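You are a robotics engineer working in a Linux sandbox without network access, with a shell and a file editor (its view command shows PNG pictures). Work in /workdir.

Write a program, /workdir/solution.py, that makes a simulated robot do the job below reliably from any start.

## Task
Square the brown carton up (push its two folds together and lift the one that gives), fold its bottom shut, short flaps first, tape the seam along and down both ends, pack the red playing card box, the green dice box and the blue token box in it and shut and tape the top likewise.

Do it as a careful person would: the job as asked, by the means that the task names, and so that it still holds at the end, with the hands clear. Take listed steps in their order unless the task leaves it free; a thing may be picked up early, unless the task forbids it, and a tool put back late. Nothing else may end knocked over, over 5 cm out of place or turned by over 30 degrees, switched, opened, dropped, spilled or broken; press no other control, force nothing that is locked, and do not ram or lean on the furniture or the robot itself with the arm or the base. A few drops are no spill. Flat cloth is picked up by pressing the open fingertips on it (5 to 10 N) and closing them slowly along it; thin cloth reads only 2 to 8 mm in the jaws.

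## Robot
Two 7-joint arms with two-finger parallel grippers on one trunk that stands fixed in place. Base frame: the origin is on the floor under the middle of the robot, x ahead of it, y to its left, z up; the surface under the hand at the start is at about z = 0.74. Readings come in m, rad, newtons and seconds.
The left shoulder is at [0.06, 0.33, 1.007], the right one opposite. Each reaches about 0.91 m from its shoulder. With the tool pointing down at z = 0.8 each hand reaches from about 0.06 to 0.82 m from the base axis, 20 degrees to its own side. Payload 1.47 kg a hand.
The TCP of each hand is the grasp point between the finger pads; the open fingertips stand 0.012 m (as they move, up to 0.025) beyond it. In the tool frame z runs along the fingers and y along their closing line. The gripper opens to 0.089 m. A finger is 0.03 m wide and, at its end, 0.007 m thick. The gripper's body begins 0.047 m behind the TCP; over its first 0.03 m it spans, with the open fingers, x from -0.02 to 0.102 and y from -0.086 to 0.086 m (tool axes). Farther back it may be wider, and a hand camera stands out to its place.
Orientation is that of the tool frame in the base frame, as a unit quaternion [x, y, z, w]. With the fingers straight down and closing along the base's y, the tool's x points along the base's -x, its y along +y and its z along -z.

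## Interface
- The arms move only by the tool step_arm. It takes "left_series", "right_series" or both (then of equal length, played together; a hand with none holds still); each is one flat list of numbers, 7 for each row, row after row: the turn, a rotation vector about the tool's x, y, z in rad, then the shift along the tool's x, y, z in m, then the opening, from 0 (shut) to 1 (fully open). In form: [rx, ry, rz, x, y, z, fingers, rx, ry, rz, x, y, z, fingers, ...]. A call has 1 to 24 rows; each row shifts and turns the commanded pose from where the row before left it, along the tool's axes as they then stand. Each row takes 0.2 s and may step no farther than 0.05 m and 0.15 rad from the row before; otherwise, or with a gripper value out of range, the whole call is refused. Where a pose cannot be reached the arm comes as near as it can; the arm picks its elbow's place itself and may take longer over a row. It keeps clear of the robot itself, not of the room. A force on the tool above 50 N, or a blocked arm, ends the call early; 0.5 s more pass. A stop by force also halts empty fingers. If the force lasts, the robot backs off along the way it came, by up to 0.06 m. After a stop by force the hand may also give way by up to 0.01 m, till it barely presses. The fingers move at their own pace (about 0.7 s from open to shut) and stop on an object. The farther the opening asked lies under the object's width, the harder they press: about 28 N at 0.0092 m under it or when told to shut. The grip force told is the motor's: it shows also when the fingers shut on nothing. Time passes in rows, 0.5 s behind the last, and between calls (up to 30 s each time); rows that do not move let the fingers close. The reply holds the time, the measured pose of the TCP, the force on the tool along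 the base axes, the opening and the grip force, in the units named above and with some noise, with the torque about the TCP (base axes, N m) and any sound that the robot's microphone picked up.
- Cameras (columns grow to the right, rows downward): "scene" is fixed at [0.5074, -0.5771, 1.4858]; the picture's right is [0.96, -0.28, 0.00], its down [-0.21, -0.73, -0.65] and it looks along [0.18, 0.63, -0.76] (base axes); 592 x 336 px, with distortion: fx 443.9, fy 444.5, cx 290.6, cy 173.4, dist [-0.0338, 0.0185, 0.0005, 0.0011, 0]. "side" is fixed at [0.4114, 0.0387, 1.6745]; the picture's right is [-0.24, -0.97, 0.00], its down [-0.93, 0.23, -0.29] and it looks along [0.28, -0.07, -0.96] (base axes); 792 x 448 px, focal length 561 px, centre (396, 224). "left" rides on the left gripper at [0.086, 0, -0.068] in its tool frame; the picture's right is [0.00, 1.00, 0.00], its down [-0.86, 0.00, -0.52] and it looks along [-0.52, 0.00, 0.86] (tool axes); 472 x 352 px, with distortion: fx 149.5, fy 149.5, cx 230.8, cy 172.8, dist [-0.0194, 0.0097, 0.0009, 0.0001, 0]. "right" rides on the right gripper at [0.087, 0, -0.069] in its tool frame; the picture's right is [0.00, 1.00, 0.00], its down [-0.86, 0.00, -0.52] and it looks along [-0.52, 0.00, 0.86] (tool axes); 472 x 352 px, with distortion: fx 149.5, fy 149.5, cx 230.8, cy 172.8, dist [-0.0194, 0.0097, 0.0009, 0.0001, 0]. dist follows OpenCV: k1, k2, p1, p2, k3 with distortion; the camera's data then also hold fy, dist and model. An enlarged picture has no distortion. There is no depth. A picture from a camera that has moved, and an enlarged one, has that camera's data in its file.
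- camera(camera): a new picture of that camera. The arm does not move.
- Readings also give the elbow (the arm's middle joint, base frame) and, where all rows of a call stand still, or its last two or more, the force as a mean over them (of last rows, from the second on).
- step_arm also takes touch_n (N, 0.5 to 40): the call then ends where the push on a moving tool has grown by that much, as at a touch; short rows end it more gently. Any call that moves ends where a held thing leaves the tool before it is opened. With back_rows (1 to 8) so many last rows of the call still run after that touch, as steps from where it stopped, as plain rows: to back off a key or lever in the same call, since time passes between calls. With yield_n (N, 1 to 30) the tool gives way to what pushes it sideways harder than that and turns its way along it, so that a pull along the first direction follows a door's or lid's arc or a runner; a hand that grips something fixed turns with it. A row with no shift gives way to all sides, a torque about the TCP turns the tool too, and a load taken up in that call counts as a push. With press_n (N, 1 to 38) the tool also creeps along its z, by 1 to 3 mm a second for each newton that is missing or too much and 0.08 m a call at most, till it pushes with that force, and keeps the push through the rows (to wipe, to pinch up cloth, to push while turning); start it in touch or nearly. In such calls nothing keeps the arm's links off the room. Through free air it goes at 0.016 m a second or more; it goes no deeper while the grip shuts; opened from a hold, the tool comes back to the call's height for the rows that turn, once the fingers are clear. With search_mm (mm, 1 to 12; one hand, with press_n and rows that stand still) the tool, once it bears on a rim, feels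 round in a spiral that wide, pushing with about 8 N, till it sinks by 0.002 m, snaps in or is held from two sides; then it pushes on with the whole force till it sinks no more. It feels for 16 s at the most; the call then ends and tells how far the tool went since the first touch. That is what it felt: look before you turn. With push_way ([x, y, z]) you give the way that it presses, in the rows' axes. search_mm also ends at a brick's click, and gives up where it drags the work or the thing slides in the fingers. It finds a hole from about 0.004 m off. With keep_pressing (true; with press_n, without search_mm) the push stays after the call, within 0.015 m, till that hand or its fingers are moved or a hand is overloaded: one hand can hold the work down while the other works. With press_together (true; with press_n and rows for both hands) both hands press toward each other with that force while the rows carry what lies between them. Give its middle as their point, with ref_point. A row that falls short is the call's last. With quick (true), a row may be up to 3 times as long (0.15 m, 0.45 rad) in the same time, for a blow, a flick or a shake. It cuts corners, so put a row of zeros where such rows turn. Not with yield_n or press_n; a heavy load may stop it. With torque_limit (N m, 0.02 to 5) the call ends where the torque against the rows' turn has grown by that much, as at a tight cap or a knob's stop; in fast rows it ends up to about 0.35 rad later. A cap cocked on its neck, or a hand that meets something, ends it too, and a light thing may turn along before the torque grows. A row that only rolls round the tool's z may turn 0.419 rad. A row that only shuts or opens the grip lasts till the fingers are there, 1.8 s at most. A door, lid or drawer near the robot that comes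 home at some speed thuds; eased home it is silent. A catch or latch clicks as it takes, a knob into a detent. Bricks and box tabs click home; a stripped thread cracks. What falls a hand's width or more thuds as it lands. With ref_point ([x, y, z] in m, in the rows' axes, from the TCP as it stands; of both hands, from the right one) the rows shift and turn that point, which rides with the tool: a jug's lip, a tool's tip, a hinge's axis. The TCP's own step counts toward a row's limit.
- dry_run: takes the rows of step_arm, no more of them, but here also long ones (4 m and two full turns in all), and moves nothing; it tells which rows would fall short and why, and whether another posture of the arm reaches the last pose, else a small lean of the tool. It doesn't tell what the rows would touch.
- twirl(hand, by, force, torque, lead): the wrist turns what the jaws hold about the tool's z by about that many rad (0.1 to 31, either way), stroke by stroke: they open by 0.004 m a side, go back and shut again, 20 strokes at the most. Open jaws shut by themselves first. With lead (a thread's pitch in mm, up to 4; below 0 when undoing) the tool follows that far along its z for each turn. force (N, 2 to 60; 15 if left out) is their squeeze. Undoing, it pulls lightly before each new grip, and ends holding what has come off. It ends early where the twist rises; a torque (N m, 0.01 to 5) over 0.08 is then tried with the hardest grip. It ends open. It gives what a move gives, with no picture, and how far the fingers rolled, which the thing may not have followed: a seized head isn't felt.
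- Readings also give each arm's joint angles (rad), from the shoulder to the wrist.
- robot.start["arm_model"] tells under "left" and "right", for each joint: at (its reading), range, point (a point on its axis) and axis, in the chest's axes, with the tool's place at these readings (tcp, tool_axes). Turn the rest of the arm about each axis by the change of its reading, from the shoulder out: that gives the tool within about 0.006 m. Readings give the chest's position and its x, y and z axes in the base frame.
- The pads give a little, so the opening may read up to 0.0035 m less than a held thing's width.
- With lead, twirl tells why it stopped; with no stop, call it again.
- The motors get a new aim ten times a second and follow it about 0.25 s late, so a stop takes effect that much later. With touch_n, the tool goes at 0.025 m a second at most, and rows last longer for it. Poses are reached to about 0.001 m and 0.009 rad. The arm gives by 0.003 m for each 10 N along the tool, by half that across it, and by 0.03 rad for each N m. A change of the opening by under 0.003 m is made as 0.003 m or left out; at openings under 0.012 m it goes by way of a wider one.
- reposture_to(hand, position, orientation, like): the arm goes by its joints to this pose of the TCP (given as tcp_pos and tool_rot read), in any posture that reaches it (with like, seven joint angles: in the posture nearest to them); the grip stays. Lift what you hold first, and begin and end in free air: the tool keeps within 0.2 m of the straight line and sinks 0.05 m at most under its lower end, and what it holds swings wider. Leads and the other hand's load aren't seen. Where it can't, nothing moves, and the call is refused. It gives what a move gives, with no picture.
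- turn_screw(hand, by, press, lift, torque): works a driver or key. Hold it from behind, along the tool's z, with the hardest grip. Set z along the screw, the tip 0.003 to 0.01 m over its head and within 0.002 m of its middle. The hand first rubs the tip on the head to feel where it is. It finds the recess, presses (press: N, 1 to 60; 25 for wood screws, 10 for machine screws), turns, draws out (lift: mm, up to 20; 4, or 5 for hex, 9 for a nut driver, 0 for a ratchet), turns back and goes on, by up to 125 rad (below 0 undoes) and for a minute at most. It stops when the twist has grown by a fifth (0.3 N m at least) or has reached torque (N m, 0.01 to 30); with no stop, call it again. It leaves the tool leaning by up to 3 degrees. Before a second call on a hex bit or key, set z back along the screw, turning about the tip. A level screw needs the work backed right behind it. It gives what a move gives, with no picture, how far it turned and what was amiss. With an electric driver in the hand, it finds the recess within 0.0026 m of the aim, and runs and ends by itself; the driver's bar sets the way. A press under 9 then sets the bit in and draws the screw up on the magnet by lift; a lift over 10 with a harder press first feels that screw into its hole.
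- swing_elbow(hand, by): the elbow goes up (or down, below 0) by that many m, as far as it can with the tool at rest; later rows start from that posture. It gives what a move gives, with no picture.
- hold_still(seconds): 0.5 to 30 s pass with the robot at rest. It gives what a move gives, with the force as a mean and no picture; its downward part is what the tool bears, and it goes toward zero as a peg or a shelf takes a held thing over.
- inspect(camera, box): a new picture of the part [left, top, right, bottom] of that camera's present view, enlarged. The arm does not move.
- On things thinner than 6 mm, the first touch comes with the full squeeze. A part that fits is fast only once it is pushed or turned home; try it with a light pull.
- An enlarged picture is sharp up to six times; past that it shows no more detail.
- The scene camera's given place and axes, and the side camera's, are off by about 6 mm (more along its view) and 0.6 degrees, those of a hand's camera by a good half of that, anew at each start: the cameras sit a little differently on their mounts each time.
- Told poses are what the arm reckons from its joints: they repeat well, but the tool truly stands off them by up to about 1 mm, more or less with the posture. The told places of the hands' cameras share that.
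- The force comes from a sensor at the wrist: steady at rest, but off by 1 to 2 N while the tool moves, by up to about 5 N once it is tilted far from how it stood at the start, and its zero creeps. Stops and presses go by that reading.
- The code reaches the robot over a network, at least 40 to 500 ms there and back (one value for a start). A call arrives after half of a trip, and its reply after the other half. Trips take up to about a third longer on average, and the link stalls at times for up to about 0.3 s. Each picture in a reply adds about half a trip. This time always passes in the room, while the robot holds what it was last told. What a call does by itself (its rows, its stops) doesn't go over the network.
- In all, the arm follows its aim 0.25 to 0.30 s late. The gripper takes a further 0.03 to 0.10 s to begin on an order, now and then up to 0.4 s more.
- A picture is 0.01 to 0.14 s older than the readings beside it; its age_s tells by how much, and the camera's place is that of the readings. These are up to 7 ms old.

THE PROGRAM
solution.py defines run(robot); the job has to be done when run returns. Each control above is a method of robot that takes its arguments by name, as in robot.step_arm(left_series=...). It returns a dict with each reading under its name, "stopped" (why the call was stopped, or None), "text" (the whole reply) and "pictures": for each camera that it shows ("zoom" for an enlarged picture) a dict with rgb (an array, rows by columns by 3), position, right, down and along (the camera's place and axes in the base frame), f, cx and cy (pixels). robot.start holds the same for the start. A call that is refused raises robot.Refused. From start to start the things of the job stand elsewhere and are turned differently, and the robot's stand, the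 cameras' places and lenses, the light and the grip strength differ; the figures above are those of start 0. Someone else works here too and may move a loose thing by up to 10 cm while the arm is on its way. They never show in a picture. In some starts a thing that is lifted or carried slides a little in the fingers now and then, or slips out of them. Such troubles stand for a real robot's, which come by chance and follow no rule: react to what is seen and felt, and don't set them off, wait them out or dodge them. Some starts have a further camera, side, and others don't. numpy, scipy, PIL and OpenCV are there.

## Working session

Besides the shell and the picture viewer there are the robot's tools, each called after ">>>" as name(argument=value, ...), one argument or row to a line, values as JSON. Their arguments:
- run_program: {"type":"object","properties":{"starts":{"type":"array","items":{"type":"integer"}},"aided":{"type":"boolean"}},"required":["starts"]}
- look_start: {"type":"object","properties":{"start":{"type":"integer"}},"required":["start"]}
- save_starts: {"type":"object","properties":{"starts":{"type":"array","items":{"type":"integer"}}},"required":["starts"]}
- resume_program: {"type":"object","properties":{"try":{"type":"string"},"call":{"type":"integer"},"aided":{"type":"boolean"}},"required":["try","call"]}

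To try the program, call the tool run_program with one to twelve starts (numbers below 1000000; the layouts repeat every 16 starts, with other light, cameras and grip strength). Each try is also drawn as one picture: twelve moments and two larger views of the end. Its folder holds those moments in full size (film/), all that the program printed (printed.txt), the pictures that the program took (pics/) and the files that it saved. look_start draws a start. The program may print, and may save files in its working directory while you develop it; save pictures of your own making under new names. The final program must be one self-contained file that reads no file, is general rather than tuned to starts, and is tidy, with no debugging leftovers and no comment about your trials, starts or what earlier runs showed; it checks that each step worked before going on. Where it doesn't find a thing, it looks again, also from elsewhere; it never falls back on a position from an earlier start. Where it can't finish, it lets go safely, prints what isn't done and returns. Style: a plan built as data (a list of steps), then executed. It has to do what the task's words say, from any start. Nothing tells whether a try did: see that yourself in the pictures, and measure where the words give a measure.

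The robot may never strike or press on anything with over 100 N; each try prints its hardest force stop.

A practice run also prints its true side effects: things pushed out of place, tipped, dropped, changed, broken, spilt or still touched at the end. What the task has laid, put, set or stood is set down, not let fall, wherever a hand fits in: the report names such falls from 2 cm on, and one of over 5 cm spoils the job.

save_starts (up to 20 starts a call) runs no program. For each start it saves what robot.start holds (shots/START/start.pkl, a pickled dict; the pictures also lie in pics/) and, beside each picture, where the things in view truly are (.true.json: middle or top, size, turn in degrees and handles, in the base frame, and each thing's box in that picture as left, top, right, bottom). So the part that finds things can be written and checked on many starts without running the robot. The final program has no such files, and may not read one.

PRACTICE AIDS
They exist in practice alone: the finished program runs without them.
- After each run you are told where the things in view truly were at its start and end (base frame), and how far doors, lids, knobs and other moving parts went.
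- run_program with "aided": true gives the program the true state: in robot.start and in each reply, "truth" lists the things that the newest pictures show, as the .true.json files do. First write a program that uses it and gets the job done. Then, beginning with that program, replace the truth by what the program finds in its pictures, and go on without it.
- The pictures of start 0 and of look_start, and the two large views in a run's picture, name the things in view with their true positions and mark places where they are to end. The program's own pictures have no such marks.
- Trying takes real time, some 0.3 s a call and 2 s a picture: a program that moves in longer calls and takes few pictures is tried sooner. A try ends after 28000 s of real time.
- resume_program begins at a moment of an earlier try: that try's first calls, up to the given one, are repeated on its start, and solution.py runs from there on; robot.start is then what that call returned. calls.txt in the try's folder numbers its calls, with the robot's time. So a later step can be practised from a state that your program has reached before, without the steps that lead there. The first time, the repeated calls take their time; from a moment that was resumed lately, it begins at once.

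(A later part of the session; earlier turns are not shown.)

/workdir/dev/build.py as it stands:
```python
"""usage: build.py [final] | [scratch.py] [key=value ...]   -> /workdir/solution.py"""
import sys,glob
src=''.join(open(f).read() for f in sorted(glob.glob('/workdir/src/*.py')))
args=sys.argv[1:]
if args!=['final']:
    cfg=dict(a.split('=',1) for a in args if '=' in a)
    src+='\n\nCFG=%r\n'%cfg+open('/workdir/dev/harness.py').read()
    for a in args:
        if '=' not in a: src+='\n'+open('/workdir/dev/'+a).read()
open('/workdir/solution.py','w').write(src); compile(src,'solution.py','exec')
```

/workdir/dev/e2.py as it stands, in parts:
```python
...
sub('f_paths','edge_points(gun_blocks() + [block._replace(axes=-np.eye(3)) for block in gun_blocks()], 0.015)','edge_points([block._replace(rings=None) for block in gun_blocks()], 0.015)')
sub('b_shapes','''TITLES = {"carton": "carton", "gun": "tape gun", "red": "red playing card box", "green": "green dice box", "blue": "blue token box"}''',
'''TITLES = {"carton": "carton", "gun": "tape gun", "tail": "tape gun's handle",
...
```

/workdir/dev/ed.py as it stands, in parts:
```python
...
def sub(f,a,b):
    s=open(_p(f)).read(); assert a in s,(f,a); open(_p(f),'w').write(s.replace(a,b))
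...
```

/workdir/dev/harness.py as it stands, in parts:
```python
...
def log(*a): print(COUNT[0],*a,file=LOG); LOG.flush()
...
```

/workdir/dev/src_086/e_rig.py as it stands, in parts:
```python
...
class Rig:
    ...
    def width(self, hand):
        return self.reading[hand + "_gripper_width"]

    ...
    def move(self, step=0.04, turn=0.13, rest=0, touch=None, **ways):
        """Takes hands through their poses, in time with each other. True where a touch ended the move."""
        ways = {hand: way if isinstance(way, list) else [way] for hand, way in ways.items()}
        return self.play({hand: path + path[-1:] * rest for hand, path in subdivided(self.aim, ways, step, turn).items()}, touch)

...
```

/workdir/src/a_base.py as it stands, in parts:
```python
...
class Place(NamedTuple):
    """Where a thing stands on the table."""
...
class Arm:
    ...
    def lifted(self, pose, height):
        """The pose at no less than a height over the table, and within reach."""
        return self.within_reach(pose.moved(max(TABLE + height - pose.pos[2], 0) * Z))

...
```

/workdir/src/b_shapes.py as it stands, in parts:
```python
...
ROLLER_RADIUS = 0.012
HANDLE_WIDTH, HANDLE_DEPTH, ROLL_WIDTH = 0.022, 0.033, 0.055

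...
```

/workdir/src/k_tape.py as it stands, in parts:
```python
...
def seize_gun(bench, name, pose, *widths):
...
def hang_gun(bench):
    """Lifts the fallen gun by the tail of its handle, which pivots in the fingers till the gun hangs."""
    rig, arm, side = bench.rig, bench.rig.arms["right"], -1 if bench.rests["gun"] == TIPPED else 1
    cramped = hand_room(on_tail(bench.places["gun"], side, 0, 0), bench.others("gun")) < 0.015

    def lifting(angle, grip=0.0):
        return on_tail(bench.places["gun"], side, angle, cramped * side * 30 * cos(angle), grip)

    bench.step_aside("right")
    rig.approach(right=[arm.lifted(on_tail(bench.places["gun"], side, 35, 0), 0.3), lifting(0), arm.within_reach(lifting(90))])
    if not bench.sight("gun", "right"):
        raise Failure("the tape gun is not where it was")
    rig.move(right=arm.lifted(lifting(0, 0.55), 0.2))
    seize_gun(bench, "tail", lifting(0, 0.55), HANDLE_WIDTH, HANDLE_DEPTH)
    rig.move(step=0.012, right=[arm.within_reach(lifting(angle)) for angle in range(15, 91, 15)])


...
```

```bash
cd /workdir/dev; cat x_fall.py; echo ------; cat x_fall2.py; echo ------; cat harness.py; echo -----; cat ed.py; ls ../runs | tail -30
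```

```text
def before(bench):
    """falls=7,-5: open the fingers at that pose of the way there (below 0: of the way back)"""
    rig=bench.rig
    if 'gun' in CFG:
        rig.settle(*HANDS); rig.aim['right']=rig.aim['right'].opened(0); rig.holding['right']='gun'; COUNT[0]=int(CFG['call'])
        rig.mount_error=pickle.load(open('/workdir/dev/mount_%s.pkl'%CFG['mount'],'rb')); bench.carton=Place(*eval(CFG['carton'])); bench.home=bench.places['gun']=Place(*eval(CFG['gun']))
    elif not perform(bench,PLAN[8]): return
    for k in eval(CFG['falls']+','):
        way=way_to_carton(bench); rig.move(right=way[-1])
        if k>0: rig.move(right=way[::-1][:9-max(k-3,0)]); path=way[max(k-3,0):k+1]+[p.opened(.34) for p in way[k+1:k+2] or way[-1:]]
        else: path=way[-k:][::-1]+[way[-k-1].opened(.34)]
        with suppress(Failure): rig.move(right=path)
        let_go(bench); rig.call('camera',camera='scene'); T=fresh(1).get('red tape gun'); n=COUNT[0]
        print('fall',k,'@%d'%n,T and (T['centre'],T['yaw'],T.get('tilt'))); log('FALL',k)
        if not perform(bench,PLAN[8]): print('NOT RECOVERED'); raise SystemExit
    perform(bench,PLAN[10])
------
def before(bench):
    """falls=.9,.7: open the fingers at that share of the way back over the carton"""
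    rig=bench.rig
    rig.settle(*HANDS); rig.aim['right']=rig.aim['right'].opened(0); rig.holding['right']='gun'; COUNT[0]=int(CFG['call'])
    rig.mount_error=pickle.load(open('/workdir/dev/mount_%s.pkl'%CFG['mount'],'rb')); bench.carton=Place(*eval(CFG['carton'])); bench.home=bench.places['gun']=Place(*eval(CFG['gun']))
    for k in eval(CFG['falls']+','):
        bench.step_aside('right'); ready=way_to_carton(bench)[-1]; high=ready.moved((bench.top-.02)*Z); mid=taping(bench.carton,bench.stance,GUN_HELD,0,.06,10)
        with suppress(Failure):
            rig.move(right=[high,mid]); path=subdivided(rig.aim,{'right':[high,ready]},.025,.13)['right']; n=int(k*len(path))
            rig.play({'right':path[:n]+[p.opened(.4) for p in path[n:]+path[-1:]*2]},None)
        let_go(bench); rig.call('camera',camera='scene'); T=fresh(1).get('red tape gun'); n=COUNT[0]
        print('fall',k,'@%d'%n,T and (T['centre'],T['yaw'],T.get('tilt'))); log('FALL',k)
        if not perform(bench,PLAN[8]): print('NOT RECOVERED'); raise SystemExit
    perform(bench,PLAN[10])
for _n in ('hang_gun','fetch_gun','raise_tail'):
    globals()[_n]=(lambda f:lambda b:(log('SIGHT do',f.__name__),f(b),log('SIGHT w',b.rig.width('right'))))(globals()[_n])
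------
import pickle, os, sys, time, glob, traceback
np.set_printoptions(precision=4, suppress=True, linewidth=170)
TRUTH={}; SEEN={}; COUNT=[0]; VIEWS=[]; BENCH=[None]; LOG=open('log.txt','w'); BRIEF=[]
def log(*a): print(COUNT[0],*a,file=LOG); LOG.flush()
def _note(r):
    for t in r.get('truth') or []:
        k=t['name'].replace('brown carton ',''); TRUTH[k]=t; SEEN[k]=COUNT[0]
_call=Rig.call
def _where():
    fs=[f for f in traceback.extract_stack() if f.name not in('_where','_call2','play','move','call','<module>','shift','grip','run','perform','<lambda>','<listcomp>','_picture2','picture','wrapped') and f.filename==_call.__code__.co_filename]
    return '>'.join(f.name for f in fs[:3])+''
def _call2(s,name,**a):
    try: r=_call(s,name,**a)
    except s.robot.Refused as e: log('REFUSED',name,str(e)[:200]); COUNT[0]+=int(CFG.get('refcount',0)); raise
    COUNT[0]+=1; _note(r)
    if name not in('inspect','camera'):
        extra=[l for l in r['text'].split('\n') if not l.startswith(('t:','left_','right_','chest','left joints','right joints','stops so far'))]
        hs=[h for h in HANDS if h+'_series' in a or a.get('hand')==h]
        log('t%.0f'%r['t'],_where(),*['%s F%s w%.1f/%.0f e%.1f sw%.0f q%s'%(h[0].upper(),np.round(s.force(h),1),1e3*s.width(h),r[h+'_grasp_force'],1e3*np.linalg.norm(s.measured(h).pos-s.aim[h].pos),s.arms[h].swivel(s.joints(h)),np.round(s.joints(h)[4:],1)) for h in hs],('TEXT '+' | '.join(extra)[:260]) if extra else '')
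    return r
Rig.call=_call2
_picture=Rig.picture
def _picture2(s,hand,*a,**k):
    v=_picture(s,hand,*a,**k); v.pose=s.measured(hand); v.hand=hand; VIEWS.append(v); del VIEWS[:-8]; return v
Rig.picture=_picture2
def plain(o):
    if isinstance(o,(Pose,Place,Block,Fit,Grasp)): return ('@',type(o).__name__,[plain(x) for x in o])
    if isinstance(o,(Rig,Bench,Arm,View)): return ('@@',type(o).__name__,{k:plain(v) for k,v in o.__dict__.items() if k not in('robot','tones','unhidden','obstacles','troubles')})
    if isinstance(o,dict): return {k:plain(v) for k,v in o.items() if k not in('pictures','truth')}
    if isinstance(o,list) or type(o) is tuple and any(isinstance(x,Place) for x in o): return [plain(v) for v in o]
    return o
def rich(o):
    if isinstance(o,tuple) and len(o)==3 and isinstance(o[0],str) and o[0]=='@': return None if o[1]=='Grasp' and len(o[2])<6 else globals()[o[1]](*[rich(x) for x in o[2]])
    if isinstance(o,tuple) and len(o)==3 and isinstance(o[0],str) and o[0]=='@@':
        x=object.__new__(globals()[o[1]]); x.__dict__.update(rich(o[2])); return x
    if isinstance(o,dict): return {k:rich(v) for k,v in o.items()}
    if isinstance(o,list): return [rich(v) for v in o]
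    return o
def fresh(n=2): return {k:t for k,t in TRUTH.items() if SEEN[k]>COUNT[0]-n}
def keep(tag,views,**more):
    b=BENCH[0]
    pickle.dump(plain(dict(tag=tag,views=list(views),truth=fresh(len(views)),T=fresh(len(views)),bench={k:v for k,v in b.__dict__.items() if k!='rig'},**more)),open('shot_%04d_%s.pkl'%(COUNT[0],tag),'wb'))
exec(open('/workdir/dev/truth.py').read())
_fit=Bench.fit_carton
def _fit2(s,views,reach,turn,choices):
    t=time.process_time(); f=_fit(s,views,reach,turn,choices); keep('carton',views,args=[reach,turn,choices],fit=f)
    log('FIT',s.stance,'n%d'%len(views),'at',np.round(f.place,3),'sup %.2f'%f.support,dict(zip(choices,np.round(f.angles).astype(int).tolist())),carton_error(fresh(len(views)),s,f),'%.1fs'%(time.process_time()-t)); return f
Bench.fit_carton=_fit2
_sight=Bench.sight
def _sight2(s,name,*a,**k):
    r=_sight(s,name,*a,**k); keep(name,VIEWS[-1:]); T=fresh(1).get(NAMES[name])
    log('SIGHT',name,r,'rest%d'%s.rests[name],np.round(s.places[name],3),'err',err(s.places[name],Place(*T['centre'][:2],T['yaw']),360 if name=='gun' else 180) if T else '?'); return r
Bench.sight=_sight2
def _sig(r): return np.r_[r['t']/100,r['left_tcp_pos'],r['right_tcp_pos']]
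def run(robot):
    first=0; t0=time.time()
    if robot.start['t']>0.5:
        fs=glob.glob('/workdir/dev/st/*.st'); f=min(fs,key=lambda f:(round(np.linalg.norm(np.array(os.path.basename(f)[:-3].split('_'),float)-_sig(robot.start)),3),-os.path.getmtime(f)))
        f='/workdir/runs/'+CFG['state']+'.st' if 'state' in CFG else f
        bench,first,COUNT[0],tr=pickle.load(open(f,'rb')); bench=rich(bench); bench.rig.robot=robot; bench.rig.troubles=(Failure,robot.Refused); bench.packed=list(bench.packed); bench.rig.__dict__.setdefault('lost',set()); bench.__dict__.setdefault('home',bench.places.get('gun')); bench.rig.reading.update(robot.start); TRUTH.update(tr); SEEN.update(dict.fromkeys(tr,-9))
        log('resumed',os.path.basename(f),_sig(robot.start))
        for o,n in((bench,Bench(bench.rig)),):
            for k,v in n.__dict__.items(): o.__dict__.setdefault(k,v)
        bench.rig.obstacles=partial(bench.blocks,'carton','leaflet')
    else: bench=Bench(Rig(robot))
    BENCH[0]=bench; _note(robot.start)
    globals()['ATTEMPTS']=int(CFG.get('tries',ATTEMPTS))
    try:
        if 'before' in globals(): before(bench)
        for i in range(first,len(PLAN)+1):
            pickle.dump((plain(bench),i,COUNT[0],TRUTH),open('/workdir/dev/st/'+'_'.join('%.4f'%x for x in _sig(bench.rig.reading))+'.st','wb'))
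            pickle.dump((plain(bench),i,COUNT[0],TRUTH),open('%d.st'%i,'wb'))
            BRIEF.append('%d@%d'%(i,COUNT[0]))
            if i>=int(CFG.get('stop',len(PLAN))): break
            log('=====',i,PLAN[i].title)
            if not perform(bench,PLAN[i]): print('GAVE UP',i,PLAN[i].title); break
        if 'after' in globals(): after(bench)
    except Exception: print('CRASH',repr(sys.exc_info()[1])[:200],*['%s:%d'%(f.name,f.lineno) for f in traceback.extract_tb(sys.exc_info()[2])])
    print(' '.join(BRIEF),'t %.0f real %.0f'%(bench.rig.reading['t'],time.time()-t0))
_inhand=Bench.in_hand
def _inhand2(s,hand,grasped,*a):
    name=s.rig.holding[hand]; r=None
    try: r=_inhand(s,hand,grasped,*a); return r
    finally:
        p=s.rig.measured(hand); keep('held'+name,VIEWS[-1:],grasped=grasped); T=fresh(1).get(NAMES[name])
        if r is not None:
            c=p.pos+p.rot@(r.pos+r.rot@((GUN_MIDDLE if name=='gun' else BOXES[name][2]/2)*Z))
            log('HELD',name,'slip',np.round(1e3*(grasped.rot@r.pos+grasped.pos-TABLE*Z),1),np.round(np.degrees(turn_vector(grasped.rot@r.rot)),1),'err',np.round(1e3*(c-T['centre']),1) if T else '?')
Bench.in_hand=_inhand2

_cg=choose_grasp
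def choose_grasp(b,c):
    r=_cg(b,c); log('GRASP',c,'%.1f'%r[0],r[1] and '%s %s way %d tilt %d off %.3f in %d'%r[1]); return r

_letgo=let_go
def let_go(b):
    log('TROUBLE',repr(sys.exc_info()[1]),'<'.join('%s:%d'%(f.name,f.lineno) for f in traceback.extract_tb(sys.exc_info()[2])[:0:-1])); _letgo(b)
_ct=seam_is_taped
def seam_is_taped(b):
    r=_ct(b); keep('tape',VIEWS[-2:]); log('SEAM',r); return r
_me=mount_errors
def mount_errors(shots,outline):
    r=_me(shots,outline); keep('mount',[s[2] for s in shots],fits=[s[3] for s in shots]); log('MOUNT',*[np.round(1e3*r[h],1) for h in HANDS]); return r
_si=shows_inside
def shows_inside(b,c):
    r=_si(b,c); keep('inside'+c,VIEWS[-1:]); T=fresh(1).get(NAMES[c]); log('INSIDE',c,r,np.round(b.carton.local(b.places[c].at()),3),'true',T and np.round(b.carton.local(T['centre']),3)); return r
_pe=Bench.pick_out_on_edge
def _pe2(s,views):
    t=time.process_time(); r=_pe(s,views); keep('edge',views); log('SIGHT edge',r,s.rests['gun'],np.round(s.places['gun'],3),'true',TRUTH.get('red tape gun',{}).get('handles'),'%.0fs'%(time.process_time()-t)); return r
Bench.pick_out_on_edge=_pe2
-----
def _p(f): return '/workdir/src/'+f+('' if f.endswith('.py') else '.py')
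def sub(f,a,b):
    s=open(_p(f)).read(); assert a in s,(f,a); open(_p(f),'w').write(s.replace(a,b))
def cut(f,a,z,b):
    s=open(_p(f)).read(); i=s.index(a); j=s.index(z,i) if z else len(s); open(_p(f),'w').write(s[:i]+b+s[j:])
075_start81
075_start82
075_start83
075_start84
075_start85
075_start86
075_start87
076_start39
077_start34
078_start88
078_start89
078_start90
078_start91
078_start92
078_start93
078_start94
078_start95
079_start90
080_start90
081_start90
082_start90
083_start90
084_start90
085_start90
086_start92
086_start93
087_start93
088_start93
089_start93
090_start93
```

```bash
cd /workdir/dev; python - <<'E'
from ed import *
sub('k_tape','''    rig.move(right=arm.lifted(lifting(0, 0.55), 0.2))
    seize_gun(bench, "tail", lifting(0, 0.55), HANDLE_WIDTH, HANDLE_DEPTH)''','''    rig.move(right=arm.lifted(lifting(0, 0.5), 0.2))
    seize_gun(bench, "tail", lifting(0, 0.5), HANDLE_WIDTH, HANDLE_DEPTH)''')
E
cat > x_roll.py <<'E'
FETCHED=[False]
_near=Place.is_near
def _near2(s,o,d,t):
    if (d,t)==(0.1,40) and not FETCHED[0]: return False
    return _near(s,o,d,t)
Place.is_near=_near2
for _n in ('hang_gun','fetch_gun','raise_tail','stand_gun','lay_gun'):
    def _mk(f):
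        def g(b):
            log('SIGHT do',f.__name__)
            if f.__name__=='stand_gun': FETCHED[0]=True
            if f.__name__=='lay_gun': FETCHED[0]=False
            try: f(b)
            finally: log('SIGHT w',b.rig.width('right'))
        return g
    globals()[_n]=_mk(globals()[_n])
E
python build.py x_fall.py x_roll.py state=065_start26/8 call=120 mount=078_start90 gun=.589,-.605,15 carton=.467,-.27,-84 stop=8 falls=-7,4 tries=3
```

```text
(no output)
```

>>> resume_program(
  try="078_start90",
  call=120,
  aided=true,
)

```text
start 90: the program ran to its end; ended at 228 s after 1 calls; force stops 0; side effects: none; picture: runs/091_start90/film.png
truly, at the start (base frame, m): red playing card box middle [0.503, -0.025, 0.75], turned 31.0 degrees; brown carton inside top [0.465, -0.189, 0.813], turned -112.0 degrees; green dice box middle [0.72, -0.207, 0.758], turned 66.0 degrees; blue token box middle [0.663, -0.098, 0.756], turned 173.0 degrees; brown carton left bottom flap middle [0.441, -0.147, 0.748], turned to 0.0 degrees (shut 90.0, open 0.0); brown carton left wall middle [0.513, -0.176, 0.748], turned to 2.0 degrees (shut 90.0, open 0.0); brown carton back wall middle [0.45, -0.334, 0.751], turned to 178.0 degrees (shut 90.0, open 0.0); brown carton front bottom flap middle [0.426, -0.174, 0.742], turned to 0.0 degrees (shut 90.0, open 0.0); brown carton right wall middle [0.439, -0.362, 0.744], turned to 2.0 degrees (shut 90.0, open 0.0); brown carton back bottom flap middle [0.374, -0.304, 0.751], turned to 0.0 degrees (shut 90.0, open 0.0); brown carton back top flap middle [0.525, -0.364, 0.751], turned to 0.0 degrees (shut 90.0, open 0.0); brown carton right bottom flap middle [0.367, -0.333, 0.744], turned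 to -0.0 degrees (shut 90.0, open 0.0); brown carton right top flap middle [0.511, -0.39, 0.744], turned to -0.0 degrees (shut 90.0, open 0.0); brown carton left top flap middle [0.585, -0.205, 0.748], turned to 0.0 degrees (shut 90.0, open 0.0); brown carton front top flap middle [0.577, -0.234, 0.742], turned to 0.0 degrees (shut 90.0, open 0.0); red tape gun middle [0.589, -0.605, 0.769], turned 15.0 degrees
truly, at the end (base frame, m): brown carton middle [0.396, -0.279, 0.856], turned -84.0 degrees; red playing card box middle [0.503, -0.025, 0.75], turned 31.0 degrees; brown carton inside top [0.467, -0.271, 0.896], turned -84.0 degrees; green dice box middle [0.72, -0.207, 0.758], turned 66.0 degrees; blue token box middle [0.663, -0.098, 0.756], turned 173.0 degrees; brown carton left bottom flap middle [0.46, -0.204, 0.9], turned to 87.0 degrees (shut 90.0, open 0.0); brown carton right wall middle [0.478, -0.371, 0.856], turned to 91.0 degrees (shut 90.0, open 0.0); brown carton right bottom flap middle [0.474, -0.335, 0.9], turned to 87.1 degrees (shut 90.0, open 0.0); brown carton front bottom flap middle [0.42, -0.276, 0.929], turned to 42.1 degrees (shut 90.0, open 0.0); brown carton left wall middle [0.456, -0.168, 0.856], turned to 91.0 degrees (shut 90.0, open 0.0); brown carton back bottom flap middle [0.515, -0.263, 0.929], turned to 42.0 degrees (shut 90.0, open 0.0); brown carton right top flap middle [0.478, -0.371, 0.779], turned to -0.0 degrees (shut 90.0, open 0.0); brown carton back wall middle [0.538, -0.26, 0.856], turned to 89.0 degrees (shut 90.0, open 0.0); red tape gun middle [0.701, -0.467, 0.827], turned 91.0 degrees; brown carton left top flap middle [0.456, -0.168, 0.779], turned to -0.0 degrees (shut 90.0, open 0.0); brown carton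 front top flap middle [0.396, -0.279, 0.775], turned to 1.1 degrees (shut 90.0, open 0.0)
truly, parts that move: brown carton left bottom flap turns from 90 (shut) to 0 (open) degrees: 0 at the start, 0 to 165 on the way, 87 at the end; brown carton left wall turns from 90 (shut) to 0 (open) degrees: 2 at the start, 2 to 134.8 on the way, 91 at the end; brown carton back wall turns from 90 (shut) to 0 (open) degrees: 178 at the start, 45.2 to 178 on the way, 89 at the end; brown carton front bottom flap turns from 90 (shut) to 0 (open) degrees: 0 at the start, 0 to 84.7 on the way, 42.1 at the end; brown carton right wall turns from 90 (shut) to 0 (open) degrees: 2 at the start, 2 to 134.8 on the way, 91 at the end; brown carton back bottom flap turns from 90 (shut) to 0 (open) degrees: 0 at the start, 0 to 85.2 on the way, 42 at the end; brown carton back top flap turns from 90 (shut) to 0 (open) degrees: 0 at the start, -0.1 to 0.3 on the way, 0.3 at the end; brown carton right bottom flap turns from 90 (shut) to 0 (open) degrees: -0 at the start, -0 to 166 on the way, 87.1 at the end
CRASH Failure('the tape gun is not between the fingers') run:2400 before:2451 move:821 play:846 check_holds:855
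 t 228 real 3
```

```bash
cd /workdir/dev; cat x_lost.py; sed -n 115,128p ../runs/078_start90/calls.txt | cut -c1-200; python build.py x_lost.py x_roll.py state=065_start26/8 call=123 mount=078_start90 gun=.589,-.605,15 carton=.467,-.27,-84 stop=9 tries=3
```

```text
def before(bench):
    rig=bench.rig; rig.lost.add('gun'); rig.holding['right']=None; rig.settle(*HANDS); rig.aim['right']=rig.aim['right'].opened(0); COUNT[0]=int(CFG['call'])
    rig.mount_error=pickle.load(open('/workdir/dev/mount_%s.pkl'%CFG['mount'],'rb')); rig.tare(*HANDS)
    if 'carton' in CFG: bench.carton=Place(*eval(CFG['carton']))
    if 'gun' in CFG: bench.home=bench.places['gun']=Place(*eval(CFG['gun']))
    _letgo(bench)
_lg2=let_go
def let_go(b):
    for c in ('right','left'): b.rig.call('camera',camera=c)
    p=b.rig.measured('right'); log('AT',p.pos,p.rot[:,2],p.rot[:,0]); _lg2(b)
115 215.4 s step_arm
116 216.6 s step_arm
117 219.2 s step_arm
118 223.6 s step_arm
119 224.4 s step_arm
120 226.3 s step_arm
121 227.0 s inspect
122 228.0 s inspect
123 234.7 s step_arm
124 236.5 s step_arm
125 236.6 s inspect
126 236.7 s inspect
127 251.7 s inspect
128 268.3 s inspect
```

>>> resume_program(
  try="078_start90",
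  call=123,
  aided=true,
)

```text
start 90: the program ran to its end; ended at 454 s after 64 calls; force stops 0; side effects: prize tape gun is still touched; picture: runs/092_start90/film.png
truly, at the start (base frame, m): red playing card box middle [0.503, -0.025, 0.75], turned 31.0 degrees; brown carton inside top [0.465, -0.189, 0.813], turned -112.0 degrees; green dice box middle [0.72, -0.207, 0.758], turned 66.0 degrees; blue token box middle [0.663, -0.098, 0.756], turned 173.0 degrees; brown carton left bottom flap middle [0.441, -0.147, 0.748], turned to 0.0 degrees (shut 90.0, open 0.0); brown carton left wall middle [0.513, -0.176, 0.748], turned to 2.0 degrees (shut 90.0, open 0.0); brown carton back wall middle [0.45, -0.334, 0.751], turned to 178.0 degrees (shut 90.0, open 0.0); brown carton front bottom flap middle [0.426, -0.174, 0.742], turned to 0.0 degrees (shut 90.0, open 0.0); brown carton right wall middle [0.439, -0.362, 0.744], turned to 2.0 degrees (shut 90.0, open 0.0); brown carton back bottom flap middle [0.374, -0.304, 0.751], turned to 0.0 degrees (shut 90.0, open 0.0); brown carton back top flap middle [0.525, -0.364, 0.751], turned to 0.0 degrees (shut 90.0, open 0.0); brown carton right bottom flap middle [0.367, -0.333, 0.744], turned to -0.0 degrees (shut 90.0, open 0.0); brown carton right top flap middle [0.511, -0.39, 0.744], turned to -0.0 degrees (shut 90.0, open 0.0); brown carton left top flap middle [0.585, -0.205, 0.748], turned to 0.0 degrees (shut 90.0, open 0.0); brown carton front top flap middle [0.577, -0.234, 0.742], turned to 0.0 degrees (shut 90.0, open 0.0); red tape gun middle [0.589, -0.605, 0.769], turned 15.0 degrees
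truly, at the end (base frame, m): brown carton middle [0.396, -0.279, 0.856], turned -84.0 degrees; red playing card box middle [0.503, -0.025, 0.75], turned 31.0 degrees; brown carton inside top [0.467, -0.271, 0.896], turned -84.0 degrees; green dice box middle [0.72, -0.207, 0.758], turned 66.0 degrees; blue token box middle [0.663, -0.098, 0.756], turned 173.0 degrees; red tape gun middle [0.47, -0.538, 0.956], turned -128.0 degrees; brown carton right wall middle [0.478, -0.371, 0.856], turned to 91.0 degrees (shut 90.0, open 0.0); brown carton right bottom flap middle [0.474, -0.335, 0.9], turned to 87.1 degrees (shut 90.0, open 0.0); brown carton front bottom flap middle [0.42, -0.276, 0.929], turned to 42.1 degrees (shut 90.0, open 0.0); brown carton back bottom flap middle [0.515, -0.263, 0.929], turned to 42.0 degrees (shut 90.0, open 0.0); brown carton right top flap middle [0.478, -0.371, 0.779], turned to -0.0 degrees (shut 90.0, open 0.0); brown carton back wall middle [0.538, -0.26, 0.856], turned to 89.0 degrees (shut 90.0, open 0.0); brown carton left bottom flap middle [0.46, -0.204, 0.9], turned to 87.0 degrees (shut 90.0, open 0.0); brown carton front top flap middle [0.396, -0.279, 0.775], turned to 1.1 degrees (shut 90.0, open 0.0); brown carton back top flap middle [0.538, -0.26, 0.775], turned to 0.3 degrees (shut 90.0, open 0.0); valve spool middle [0.424, -0.782, 0.764], turned -98.0 degrees
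truly, parts that move: brown carton left bottom flap turns from 90 (shut) to 0 (open) degrees: 0 at the start, 0 to 87 on the way, 87 at the end; brown carton left wall turns from 90 (shut) to 0 (open) degrees: 2 at the start, 2 to 91 on the way, 91 at the end; brown carton back wall turns from 90 (shut) to 0 (open) degrees: 178 at the start, 89 to 178 on the way, 89 at the end; brown carton front bottom flap turns from 90 (shut) to 0 (open) degrees: 0 at the start, 0 to 42.1 on the way, 42.1 at the end; brown carton right wall turns from 90 (shut) to 0 (open) degrees: 2 at the start, 2 to 91 on the way, 91 at the end; brown carton back bottom flap turns from 90 (shut) to 0 (open) degrees: 0 at the start, 0 to 42 on the way, 42 at the end; brown carton back top flap turns from 90 (shut) to 0 (open) degrees: 0 at the start, 0 to 0.3 on the way, 0.3 at the end; brown carton right bottom flap turns from 90 (shut) to 0 (open) degrees: -0 at the start, -0 to 87.1 on the way, 87.1 at the end
8@124 9@187 t 454 real 416
```

```bash
cd /workdir/runs/092_start90; cut -c1-230 log.txt
```

```text
105 resumed 8.st [ 2.347   0.4598  0.0112  1.1042  0.4748 -0.5494  1.1031]
124 t236 before>let_go>back_off L F[-0.4  0.3  0.3] w88.8/0 e0.4 sw1 q[-0.   1.4  2.1] R F[-0.1  0.3  0.1] w88.8/0 e0.3 sw-10 q[0.1 1.7 0.3] 
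124 ===== 8 take the tape gun
126 SIGHT gun False rest0 [ 0.589 -0.605 15.   ] err -112.0 -138.0 -76.0
127 t241 take_gun>recover_gun>seek L F[-0.3  0.   0.1] w88.8/0 e1.0 sw2 q[-0.   1.5  2.2] R F[ 0.1  0.2 -0.1] w88.8/0 e1.3 sw3 q[-0.   1.5  1.1] 
130 SIGHT gun False rest0 [  0.828  -0.478 320.   ] err 127.0 -10.5 -131.0
131 SIGHT gun False rest0 [  0.74   -0.582 290.   ] err 39.0 -114.5 -161.0
132 t256 take_gun>recover_gun>seek L F[-0.1  0.   0.5] w88.8/0 e0.4 sw2 q[-0.   1.6  2. ] R F[-0.2  0.3 -0.2] w88.8/0 e2.2 sw-6 q[0.1 1.5 1.4] 
135 SIGHT gun False rest0 [  0.808  -0.538 200.   ] err 107.0 -70.5 109.0
136 SIGHT gun False rest0 [  0.784  -0.486 180.   ] err 83.0 -18.5 89.0
136 SIGHT edge True 2 [ 0.7   -0.513 91.126] true [[0.703, -0.516, 0.908]] 16s
136 SIGHT do fetch_gun
137 t300 take_gun>recover_gun>g R F[-0.4  0.  -0.1] w88.8/0 e1.3 sw-11 q[-0.4  1.6 -1.5] 
138 t301 take_gun>recover_gun>g R F[ 0.   0.7 -0.1] w88.8/0 e1.4 sw-11 q[-0.4  1.5 -1.6] 
139 t303 take_gun>recover_gun>g R F[0.1 0.3 0.3] w88.4/0 e1.2 sw-13 q[-0.4  1.1 -1.4] 
140 t307 take_gun>recover_gun>g R F[-0.3  0.5  0. ] w88.8/0 e0.2 sw-13 q[-0.5  1.  -1.3] 
141 t308 take_gun>recover_gun>g R F[-0.5  1.3  2.2] w58.1/28 e0.9 sw-13 q[-0.5  1.  -1.3] 
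142 t314 take_gun>recover_gun>g R F[-0.3  0.5 -4.1] w58.1/28 e0.5 sw-20 q[-0.1  1.6 -0.9] 
143 t315 take_gun>recover_gun>g R F[-0.3  0.3 -4.4] w58.1/28 e0.7 sw-22 q[-0.   1.7 -0.7] 
143 SIGHT w 0.0581
143 SIGHT do stand_gun
144 t316 take_gun>recover_gun>g R F[-0.4  0.3 -4.3] w58.1/28 e0.5 sw-22 q[-0.   1.7 -0.7] 
145 t321 take_gun>recover_gun>g R F[-0.6  0.  -3.1] w58.1/28 e8.8 sw-22 q[ 0.   1.6 -0.7] TEXT stopped in row 22 (right hand): the force on the tool changed by as much as was asked; the commanded pose now lies on the row's line, a
146 t322 take_gun>recover_gun>g R F[-0.5  0.5  0. ] w88.4/0 e0.1 sw-22 q[ 0.   1.6 -0.7] 
147 t324 take_gun>recover_gun>g R F[-0.2  0.4 -0.1] w88.4/0 e0.5 sw-21 q[-0.   1.7 -0.7] 
147 SIGHT w 0.0884
148 t326 take_gun>recover_gun>seek R F[-0.4  0.3 -0.5] w88.4/0 e0.7 sw-17 q[-0.2  2.1 -0.8] 
149 t330 take_gun>recover_gun>seek L F[-0.8  0.5  0.7] w88.8/0 e1.2 sw2 q[-0.   1.5  2.2] R F[-0.6  0.3 -0.4] w88.4/0 e0.8 sw2 q[-0.   1.5  1.1] 
152 SIGHT gun False rest0 [  0.456  -0.606 180.   ] err -63.0 -3.5 165.0
153 SIGHT gun False rest0 [  0.46    0.054 120.   ] err -59.0 656.5 105.0
154 t344 take_gun>recover_gun>seek L F[-0.2  0.2  0.8] w88.8/0 e0.9 sw2 q[-0.   1.6  2. ] R F[-0.9  0.5 -0.3] w88.4/0 e1.6 sw-4 q[0.1 1.5 1.4] 
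157 SIGHT gun False rest0 [  0.456  -0.606 180.   ] err -63.0 -3.5 165.0
158 SIGHT gun False rest0 [  0.528   0.054 100.   ] err 9.0 656.5 85.0
158 SIGHT edge True 2 [ 0.475 -0.613 15.268] true [[0.472, -0.614, 0.908]] 15s
158 SIGHT do raise_tail
159 t387 take_gun>recover_gun>g R F[-0.7  0.2 -0.2] w57.8/0 e1.6 sw49 q[-0.8  0.9 -1.2] 
160 t389 take_gun>recover_gun>g R F[-0.9  0.2  0. ] w57.8/0 e2.3 sw82 q[-0.7  1.1 -2.1] 
161 t390 take_gun>recover_gun>g R F[-0.6  0.2 -0.2] w57.8/0 e0.7 sw81 q[-0.8  1.  -2.1] 
162 t394 take_gun>recover_gun>g R F[-1.   0.2 -0.1] w57.8/0 e0.7 sw75 q[-1.   0.8 -2. ] 
163 t395 take_gun>recover_gun>g R F[-1.  -0.3 -0.1] w22.1/28 e0.7 sw75 q[-1.   0.8 -2. ] 
164 t398 take_gun>recover_gun>g R F[-0.6  0.6 -2.9] w22.1/28 e0.6 sw50 q[-0.7  1.5 -1.9] 
164 SIGHT w 0.0221
164 SIGHT do lay_gun
165 t400 take_gun>recover_gun>g R F[-0.7  0.3 -4.7] w22.1/28 e0.6 sw51 q[-0.7  1.7 -2. ] 
166 t406 take_gun>recover_gun>g R F[-1.1  0.6 -4.1] w22.1/28 e1.3 sw54 q[-0.3  1.2 -0.8] 
167 t408 take_gun>recover_gun>g R F[-0.5  0.  -4.3] w22.1/28 e1.6 sw46 q[-0.4  0.6 -0.5] 
168 t410 take_gun>recover_gun>g R F[-1.4 -0.1 -3.8] w22.1/28 e1.6 sw46 q[-0.4  0.6 -0.5] 
169 t416 take_gun>recover_gun>g R F[-0.5  0.1 -4.1] w22.1/28 e1.9 sw52 q[-0.4  0.5 -0.7] 
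170 t421 take_gun>recover_gun>g R F[-1.8 -0.2  1.1] w22.1/28 e1.9 sw59 q[-0.5  0.4 -1. ] 
171 t422 take_gun>recover_gun>g R F[-0.6  0.4  0.1] w22.1/28 e1.7 sw59 q[-0.6  0.4 -1. ] 
172 t427 take_gun>recover_gun>g R F[-1.3 -0.2 -0.2] w22.1/28 e2.9 sw55 q[-0.6  0.2 -1. ] 
173 t428 take_gun>recover_gun>g R F[ 0.   0.6 -1.2] w22.1/28 e15.9 sw56 q[-0.6  0.2 -1. ] TEXT stopped in row 4 (right hand): the force on the tool changed by as much as was asked; the commanded pose now lies on the row's line, as
174 t429 take_gun>recover_gun>g R F[-0.8  0.  -0.2] w48.8/0 e1.3 sw55 q[-0.6  0.2 -1. ] 
175 t432 take_gun>recover_gun>g R F[-0.5 -0.3 -0.2] w48.8/0 e4.7 sw50 q[-0.5  0.3 -0.8] 
175 SIGHT w 0.0488
176 SIGHT gun True rest0 [ 0.585 -0.606 15.284] err 0.3 -1.5 0.3
177 t434 take_gun>rise R F[-0.7  0.  -0.4] w48.8/0 e8.3 sw52 q[-0.3  0.7 -0.7] 
178 t436 take_gun>approach R F[-0.5  0.2 -0.1] w48.8/0 e7.4 sw52 q[-0.4  0.7 -0.7] 
179 t438 take_gun R F[-0.5  0.5  0. ] w48.8/0 e0.4 sw51 q[-0.5  0.3 -0.8] 
180 SIGHT gun True rest0 [ 0.585 -0.606 15.267] err 0.2 -1.7 0.3
181 t440 take_gun R F[-1.   0.3 -0.5] w48.8/0 e0.9 sw51 q[-0.5  0.2 -0.8] 
182 SIGHT gun True rest0 [ 0.585 -0.605 15.219] err 0.2 -1.5 0.2
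183 t444 take_gun>seize_gun R F[-0.6  0.2  0.1] w48.8/0 e0.5 sw51 q[-0.6  0.1 -0.9] 
184 t445 take_gun>seize_gun>seize R F[-0.5 -0.8  0.3] w22.1/28 e0.5 sw51 q[-0.6  0.1 -0.9] 
185 t448 take_gun R F[-0.7 -0.2 -4.4] w22.1/28 e0.8 sw51 q[-0.5  0.2 -0.8] 
186 t453 take_gun R F[-0.9 -0.5 -4.4] w22.1/27 e0.5 sw28 q[-1.3  0.6 -1.9] 
187 t454 take_gun R F[-0.4  0.3 -4.6] w22.1/28 e1.1 sw28 q[-1.3  0.7 -2. ] 
```

View /workdir/runs/092_start90/film.png

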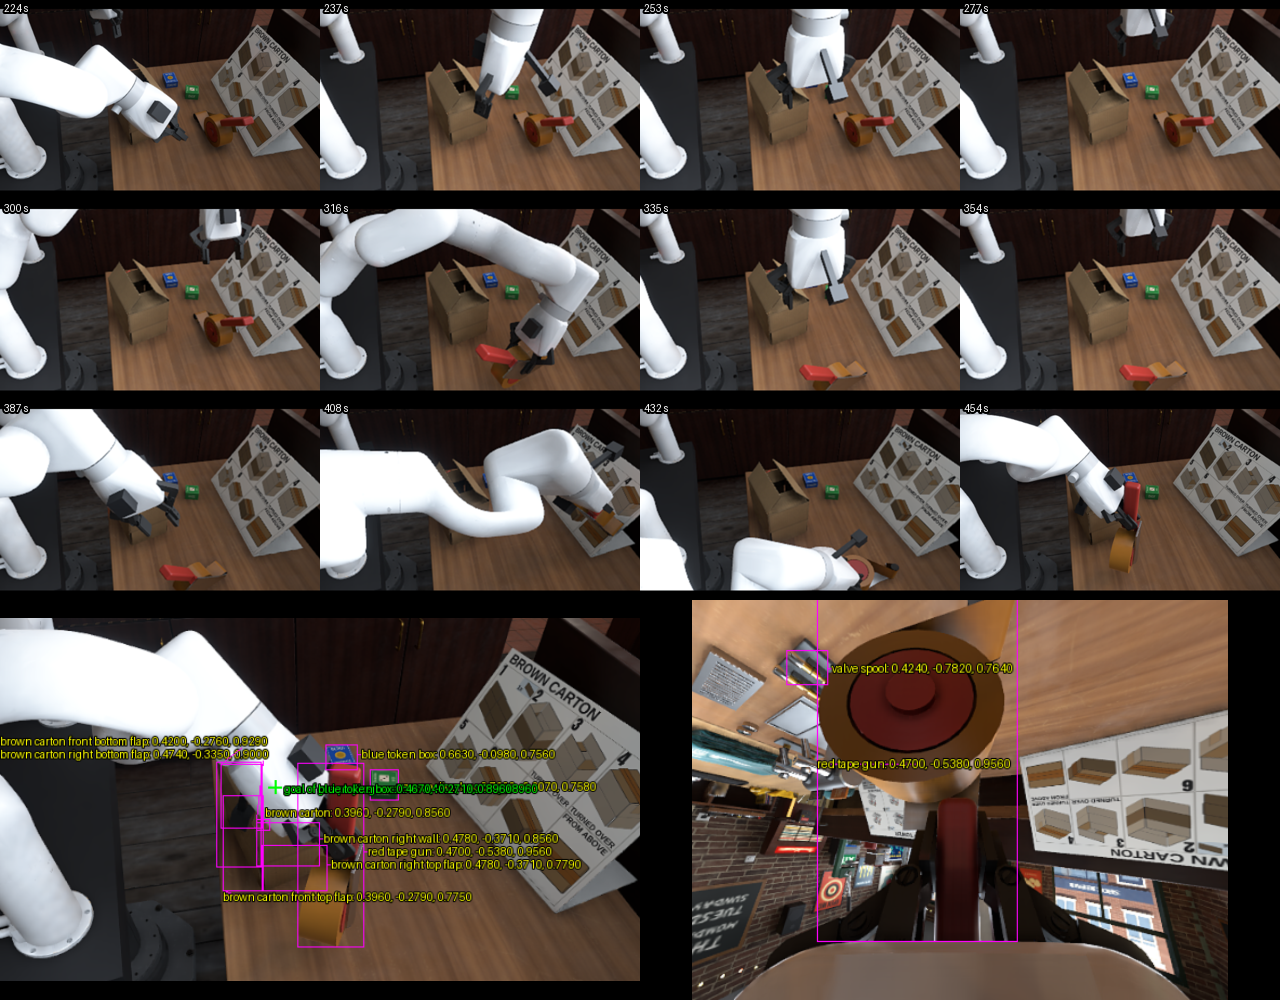

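```bash
cd /workdir/dev; python - <<'E'
from ed import *
sub('b_shapes','0.022, 0.033, 0.055','0.022, 0.033, 0.058')
E
sed -n 404,416p ../runs/086_start93/calls.txt | cut -c1-200; cat ../runs/086_start93/printed.txt; python build.py x_lost.py state=065_start29/22 call=411 mount=086_start93 carton=.455,-.239,-72 gun=.484,-.533,15 stop=23 tries=3
```

```text
404 897.1 s step_arm
405 899.5 s step_arm
406 901.1 s step_arm
407 902.6 s step_arm
408 908.4 s step_arm
409 909.4 s step_arm
410 911.2 s step_arm
411 914.8 s step_arm
412 915.2 s inspect
413 916.8 s inspect
414 924.2 s step_arm
415 927.4 s step_arm
416 927.8 s inspect
pack the green dice box: the green dice box is not where it was
tape the top: the tape gun is not between the fingers
tape the top: the hand meets something above the handle
tape the top: the hand meets something above the handle
tape the top: the hand meets something above the handle
tape the top: the hand meets something above the handle
tape the top: not found: tape gun
Not done: tape the top; put the gun back for good; look the top over; take the hands clear
```

>>> resume_program(
  try="086_start93",
  call=411,
  aided=true,
)

```text
start 93: the program ran to its end; ended at 1139 s after 54 calls; force stops 0; side effects: none; picture: runs/093_start93/film.png
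truly, at the start (base frame, m): red playing card box middle [0.392, -0.042, 0.75], turned 166.0 degrees; brown carton inside top [0.502, -0.193, 0.813], turned -171.0 degrees; green dice box middle [0.515, -0.038, 0.758], turned 166.0 degrees; blue token box middle [0.654, 0.0, 0.756], turned 64.0 degrees; brown carton back top flap middle [0.384, -0.335, 0.751], turned to 0.0 degrees (shut 90.0, open 0.0); brown carton back wall middle [0.371, -0.255, 0.751], turned to 178.0 degrees (shut 90.0, open 0.0); brown carton front top flap middle [0.522, -0.312, 0.742], turned to 0.0 degrees (shut 90.0, open 0.0); brown carton left top flap middle [0.551, -0.304, 0.748], turned to 0.0 degrees (shut 90.0, open 0.0); red tape gun middle [0.484, -0.533, 0.769], turned 15.0 degrees; brown carton back bottom flap middle [0.357, -0.174, 0.751], turned to 0.0 degrees (shut 90.0, open 0.0); brown carton left wall middle [0.538, -0.227, 0.748], turned to 2.0 degrees (shut 90.0, open 0.0); brown carton front bottom flap middle [0.496, -0.152, 0.742], turned to 0.0 degrees (shut 90.0, open 0.0); brown carton left bottom flap middle [0.526, -0.151, 0.748], turned to 0.0 degrees (shut 90.0, open 0.0)
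truly, at the end (base frame, m): brown carton middle [0.523, -0.216, 0.787], turned -72.0 degrees; green dice box middle [0.42, -0.248, 0.781], turned -162.0 degrees; brown carton right top flap middle [0.476, -0.298, 0.829], turned to 90.0 degrees (shut 90.0, open 0.0); brown carton front top flap middle [0.489, -0.227, 0.833], turned to 90.3 degrees (shut 90.0, open 0.0); brown carton back top flap middle [0.419, -0.244, 0.833], turned to 90.3 degrees (shut 90.0, open 0.0); brown carton right wall middle [0.485, -0.332, 0.787], turned to 92.0 degrees (shut 90.0, open 0.0); brown carton left top flap middle [0.432, -0.173, 0.829], turned to 90.0 degrees (shut 90.0, open 0.0); brown carton back wall middle [0.385, -0.255, 0.787], turned to 88.0 degrees (shut 90.0, open 0.0); red tape gun middle [0.48, -0.536, 0.769], turned 14.0 degrees; brown carton left wall middle [0.422, -0.139, 0.787], turned to 92.0 degrees (shut 90.0, open 0.0); leaflet middle [0.831, -0.312, 0.873], turned -84.0 degrees
truly, parts that move: brown carton back top flap turns from 90 (shut) to 0 (open) degrees: 0 at the start, 0 to 90.3 on the way, 90.3 at the end; brown carton back wall turns from 90 (shut) to 0 (open) degrees: 178 at the start, 88 to 178 on the way, 88 at the end; brown carton front top flap turns from 90 (shut) to 0 (open) degrees: 0 at the start, 0 to 90.3 on the way, 90.3 at the end; brown carton left top flap turns from 90 (shut) to 0 (open) degrees: 0 at the start, 0 to 90 on the way, 90 at the end; brown carton back bottom flap turns from 90 (shut) to 0 (open) degrees: 0 at the start, 0 to 0 on the way, 0 at the end; brown carton left wall turns from 90 (shut) to 0 (open) degrees: 2 at the start, 2 to 92 on the way, 92 at the end; brown carton front bottom flap turns from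 90 (shut) to 0 (open) degrees: 0 at the start, 0 to 0 on the way, 0 at the end; brown carton left bottom flap turns from 90 (shut) to 0 (open) degrees: 0 at the start, 0 to 0 on the way, 0 at the end
22@413 23@465 t 1139 real 423
```

```bash
cd /workdir/runs/093_start93; grep -v "seek L F" log.txt | cut -c1-200 | head -70
```

```text
426 resumed 22.st [ 9.171   0.5226 -0.1395  1.0808  0.5094 -0.4764  1.022 ]
412 t919 before>let_go>back_off L F[0.1 0.  0. ] w88.7/0 e0.3 sw63 q[-0.4  0.8 -0.8] R F[0.3 0.2 4.4] w88.7/0 e0.4 sw33 q[-1.3  0.7 -2. ] 
413 t921 before>let_go>back_off R F[0.1 0.2 4. ] w88.7/0 e0.6 sw37 q[-1.2  0.8 -2.2] 
413 ===== 22 put the gun back for good
415 SIGHT gun False rest0 [ 0.484 -0.533 15.   ] err 11.0 -53.0 -8.0
420 SIGHT gun False rest0 [ 0.47  -0.474 20.   ] err -3.5 6.0 -3.0
421 SIGHT gun False rest0 [  0.406  -0.514 120.   ] err -67.5 -34.0 97.0
425 SIGHT gun False rest0 [ 0.47  -0.474 20.   ] err -3.5 6.0 -3.0
426 SIGHT gun False rest0 [  0.402  -0.514 120.   ] err -71.5 -34.0 97.0
426 SIGHT edge True 3 [ 0.392 -0.517 24.65 ] true [[0.387, -0.518, 0.772]] 15s
427 t993 return_gun>recover_gun>raise_tail R F[0.5 0.  3.2] w88.7/0 e301.1 sw60 q[-0.2  1.2 -0.9] 
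428 t995 return_gun>recover_gun>raise_tail R F[-0.3 -0.2  3.4] w58.0/0 e0.5 sw60 q[-0.2  1.2 -0.9] 
429 t999 return_gun>recover_gun>raise_tail R F[0.2 0.  3.3] w58.0/0 e1.5 sw46 q[-0.4  0.5 -1.2] 
430 t1003 return_gun>recover_gun>raise_tail R F[ 0.3 -0.2  3.3] w58.0/0 e0.8 sw39 q[-0.4  0.1 -1.2] 
431 t1005 return_gun>recover_gun>raise_tail R F[-1.8  2.  10.5] w34.0/28 e2.4 sw39 q[-0.4  0.1 -1.2] 
432 t1010 return_gun>recover_gun>raise_tail R F[-0.5 -0.3  2.4] w34.0/28 e0.3 sw-17 q[-0.1  1.5 -0.7] 
433 t1011 return_gun>recover_gun>raise_tail R F[-0.2  0.2  3.9] w57.6/0 e1.1 sw-18 q[-0.1  1.5 -0.7] 
434 t1013 return_gun>recover_gun>seek R F[ 0.4 -0.2  3.6] w57.6/0 e1.2 sw-17 q[-0.2  1.9 -0.8] 
438 SIGHT gun False rest0 [  0.406  -0.902 250.   ] err -92.5 -433.0 -135.0
439 SIGHT gun False rest0 [  0.474  -0.442 330.   ] err -24.5 27.0 -55.0
440 t1034 return_gun>recover_gun>seek R F[0.1 0.  3.6] w88.7/0 e0.4 sw4 q[-0.1  1.5  1.1] 
444 SIGHT gun False rest0 [  0.442  -0.742 240.   ] err -56.5 -273.0 -145.0
445 SIGHT gun False rest0 [ 0.454 -0.482 20.   ] err -44.5 -13.0 -5.0
445 SIGHT edge True 2 [ 0.458 -0.487 25.058] true [[0.453, -0.489, 0.908]] 15s
446 t1079 return_gun>recover_gun>raise_tail R F[-0.1 -0.6  3.4] w88.4/0 e229.4 sw61 q[-0.2  1.  -2.4] 
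447 t1081 return_gun>recover_gun>raise_tail R F[-0.1 -0.5  3.4] w57.6/0 e0.4 sw61 q[-0.2  1.  -2.4] 
448 t1083 return_gun>recover_gun>raise_tail R F[-0.1 -0.3  3.7] w57.6/0 e0.4 sw58 q[-0.3  0.8 -2.4] 
449 t1087 return_gun>recover_gun>raise_tail R F[-0.2  0.   3.8] w57.6/0 e1.1 sw48 q[-0.3  0.5 -2.4] 
450 t1089 return_gun>recover_gun>raise_tail R F[-0.3 -0.5  3.4] w22.0/28 e1.2 sw48 q[-0.3  0.5 -2.4] 
451 t1092 return_gun>recover_gun>raise_tail R F[-0.7 -0.4  1.6] w22.0/28 e1.1 sw8 q[-0.1  1.3 -2.2] 
452 t1094 return_gun>recover_gun>lay_gun R F[ 0.2 -0.4 -0.8] w22.0/28 e0.8 sw8 q[-0.1  1.5 -2.2] 
453 t1100 return_gun>recover_gun>lay_gun R F[ 0.3 -0.1 -0.1] w22.0/28 e1.0 sw0 q[ 0.6  1.2 -1.4] 
454 t1104 return_gun>recover_gun>lay_gun R F[-0.4  0.3 -0.7] w22.0/28 e1.3 sw11 q[ 0.6  0.6 -1.2] 
455 t1107 return_gun>recover_gun>lay_gun R F[-0.3 -0.2 -0.8] w22.0/28 e1.1 sw7 q[ 0.8  0.5 -1.3] 
456 t1113 return_gun>recover_gun>lay_gun R F[-0.2 -0.3 -0.9] w22.0/27 e1.0 sw30 q[ 0.4  0.5 -1.3] 
457 t1118 return_gun>recover_gun>lay_gun R F[-0.7 -0.9  4.1] w22.0/28 e2.5 sw40 q[ 0.3  0.4 -1.7] 
458 t1120 return_gun>recover_gun>lay_gun R F[ 0.9 -0.6  3.4] w22.0/28 e2.5 sw41 q[ 0.3  0.4 -1.8] 
459 t1125 return_gun>recover_gun>lay_gun R F[-0.4 -0.6  2.1] w22.0/28 e3.0 sw45 q[ 0.3  0.1 -1.8] 
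460 t1126 return_gun>recover_gun>lay_gun R F[-0.8 -0.4  0.6] w22.0/28 e15.5 sw46 q[ 0.3  0.1 -1.8] TEXT stopped in row 4 (right hand): the force on the tool changed by as much as was asked; the comman
461 t1129 return_gun>recover_gun>lay_gun R F[-0.1 -0.2  3.6] w48.8/0 e1.1 sw44 q[ 0.3  0.1 -1.8] 
462 t1132 return_gun>recover_gun>lay_gun R F[-0.5 -0.2  3.2] w48.8/0 e3.5 sw34 q[ 0.4  0.3 -1.4] 
463 SIGHT gun True rest0 [ 0.48  -0.535 14.275] err 0.1 0.7 0.3
464 t1135 return_gun>rise R F[ 0.  -0.1  3.4] w48.8/0 e6.1 sw32 q[ 0.2  0.7 -1.1] 
465 t1139 return_gun>approach R F[ 0.4 -0.8  3.5] w88.7/0 e6.8 sw0 q[0.2 1.6 1. ] 
```

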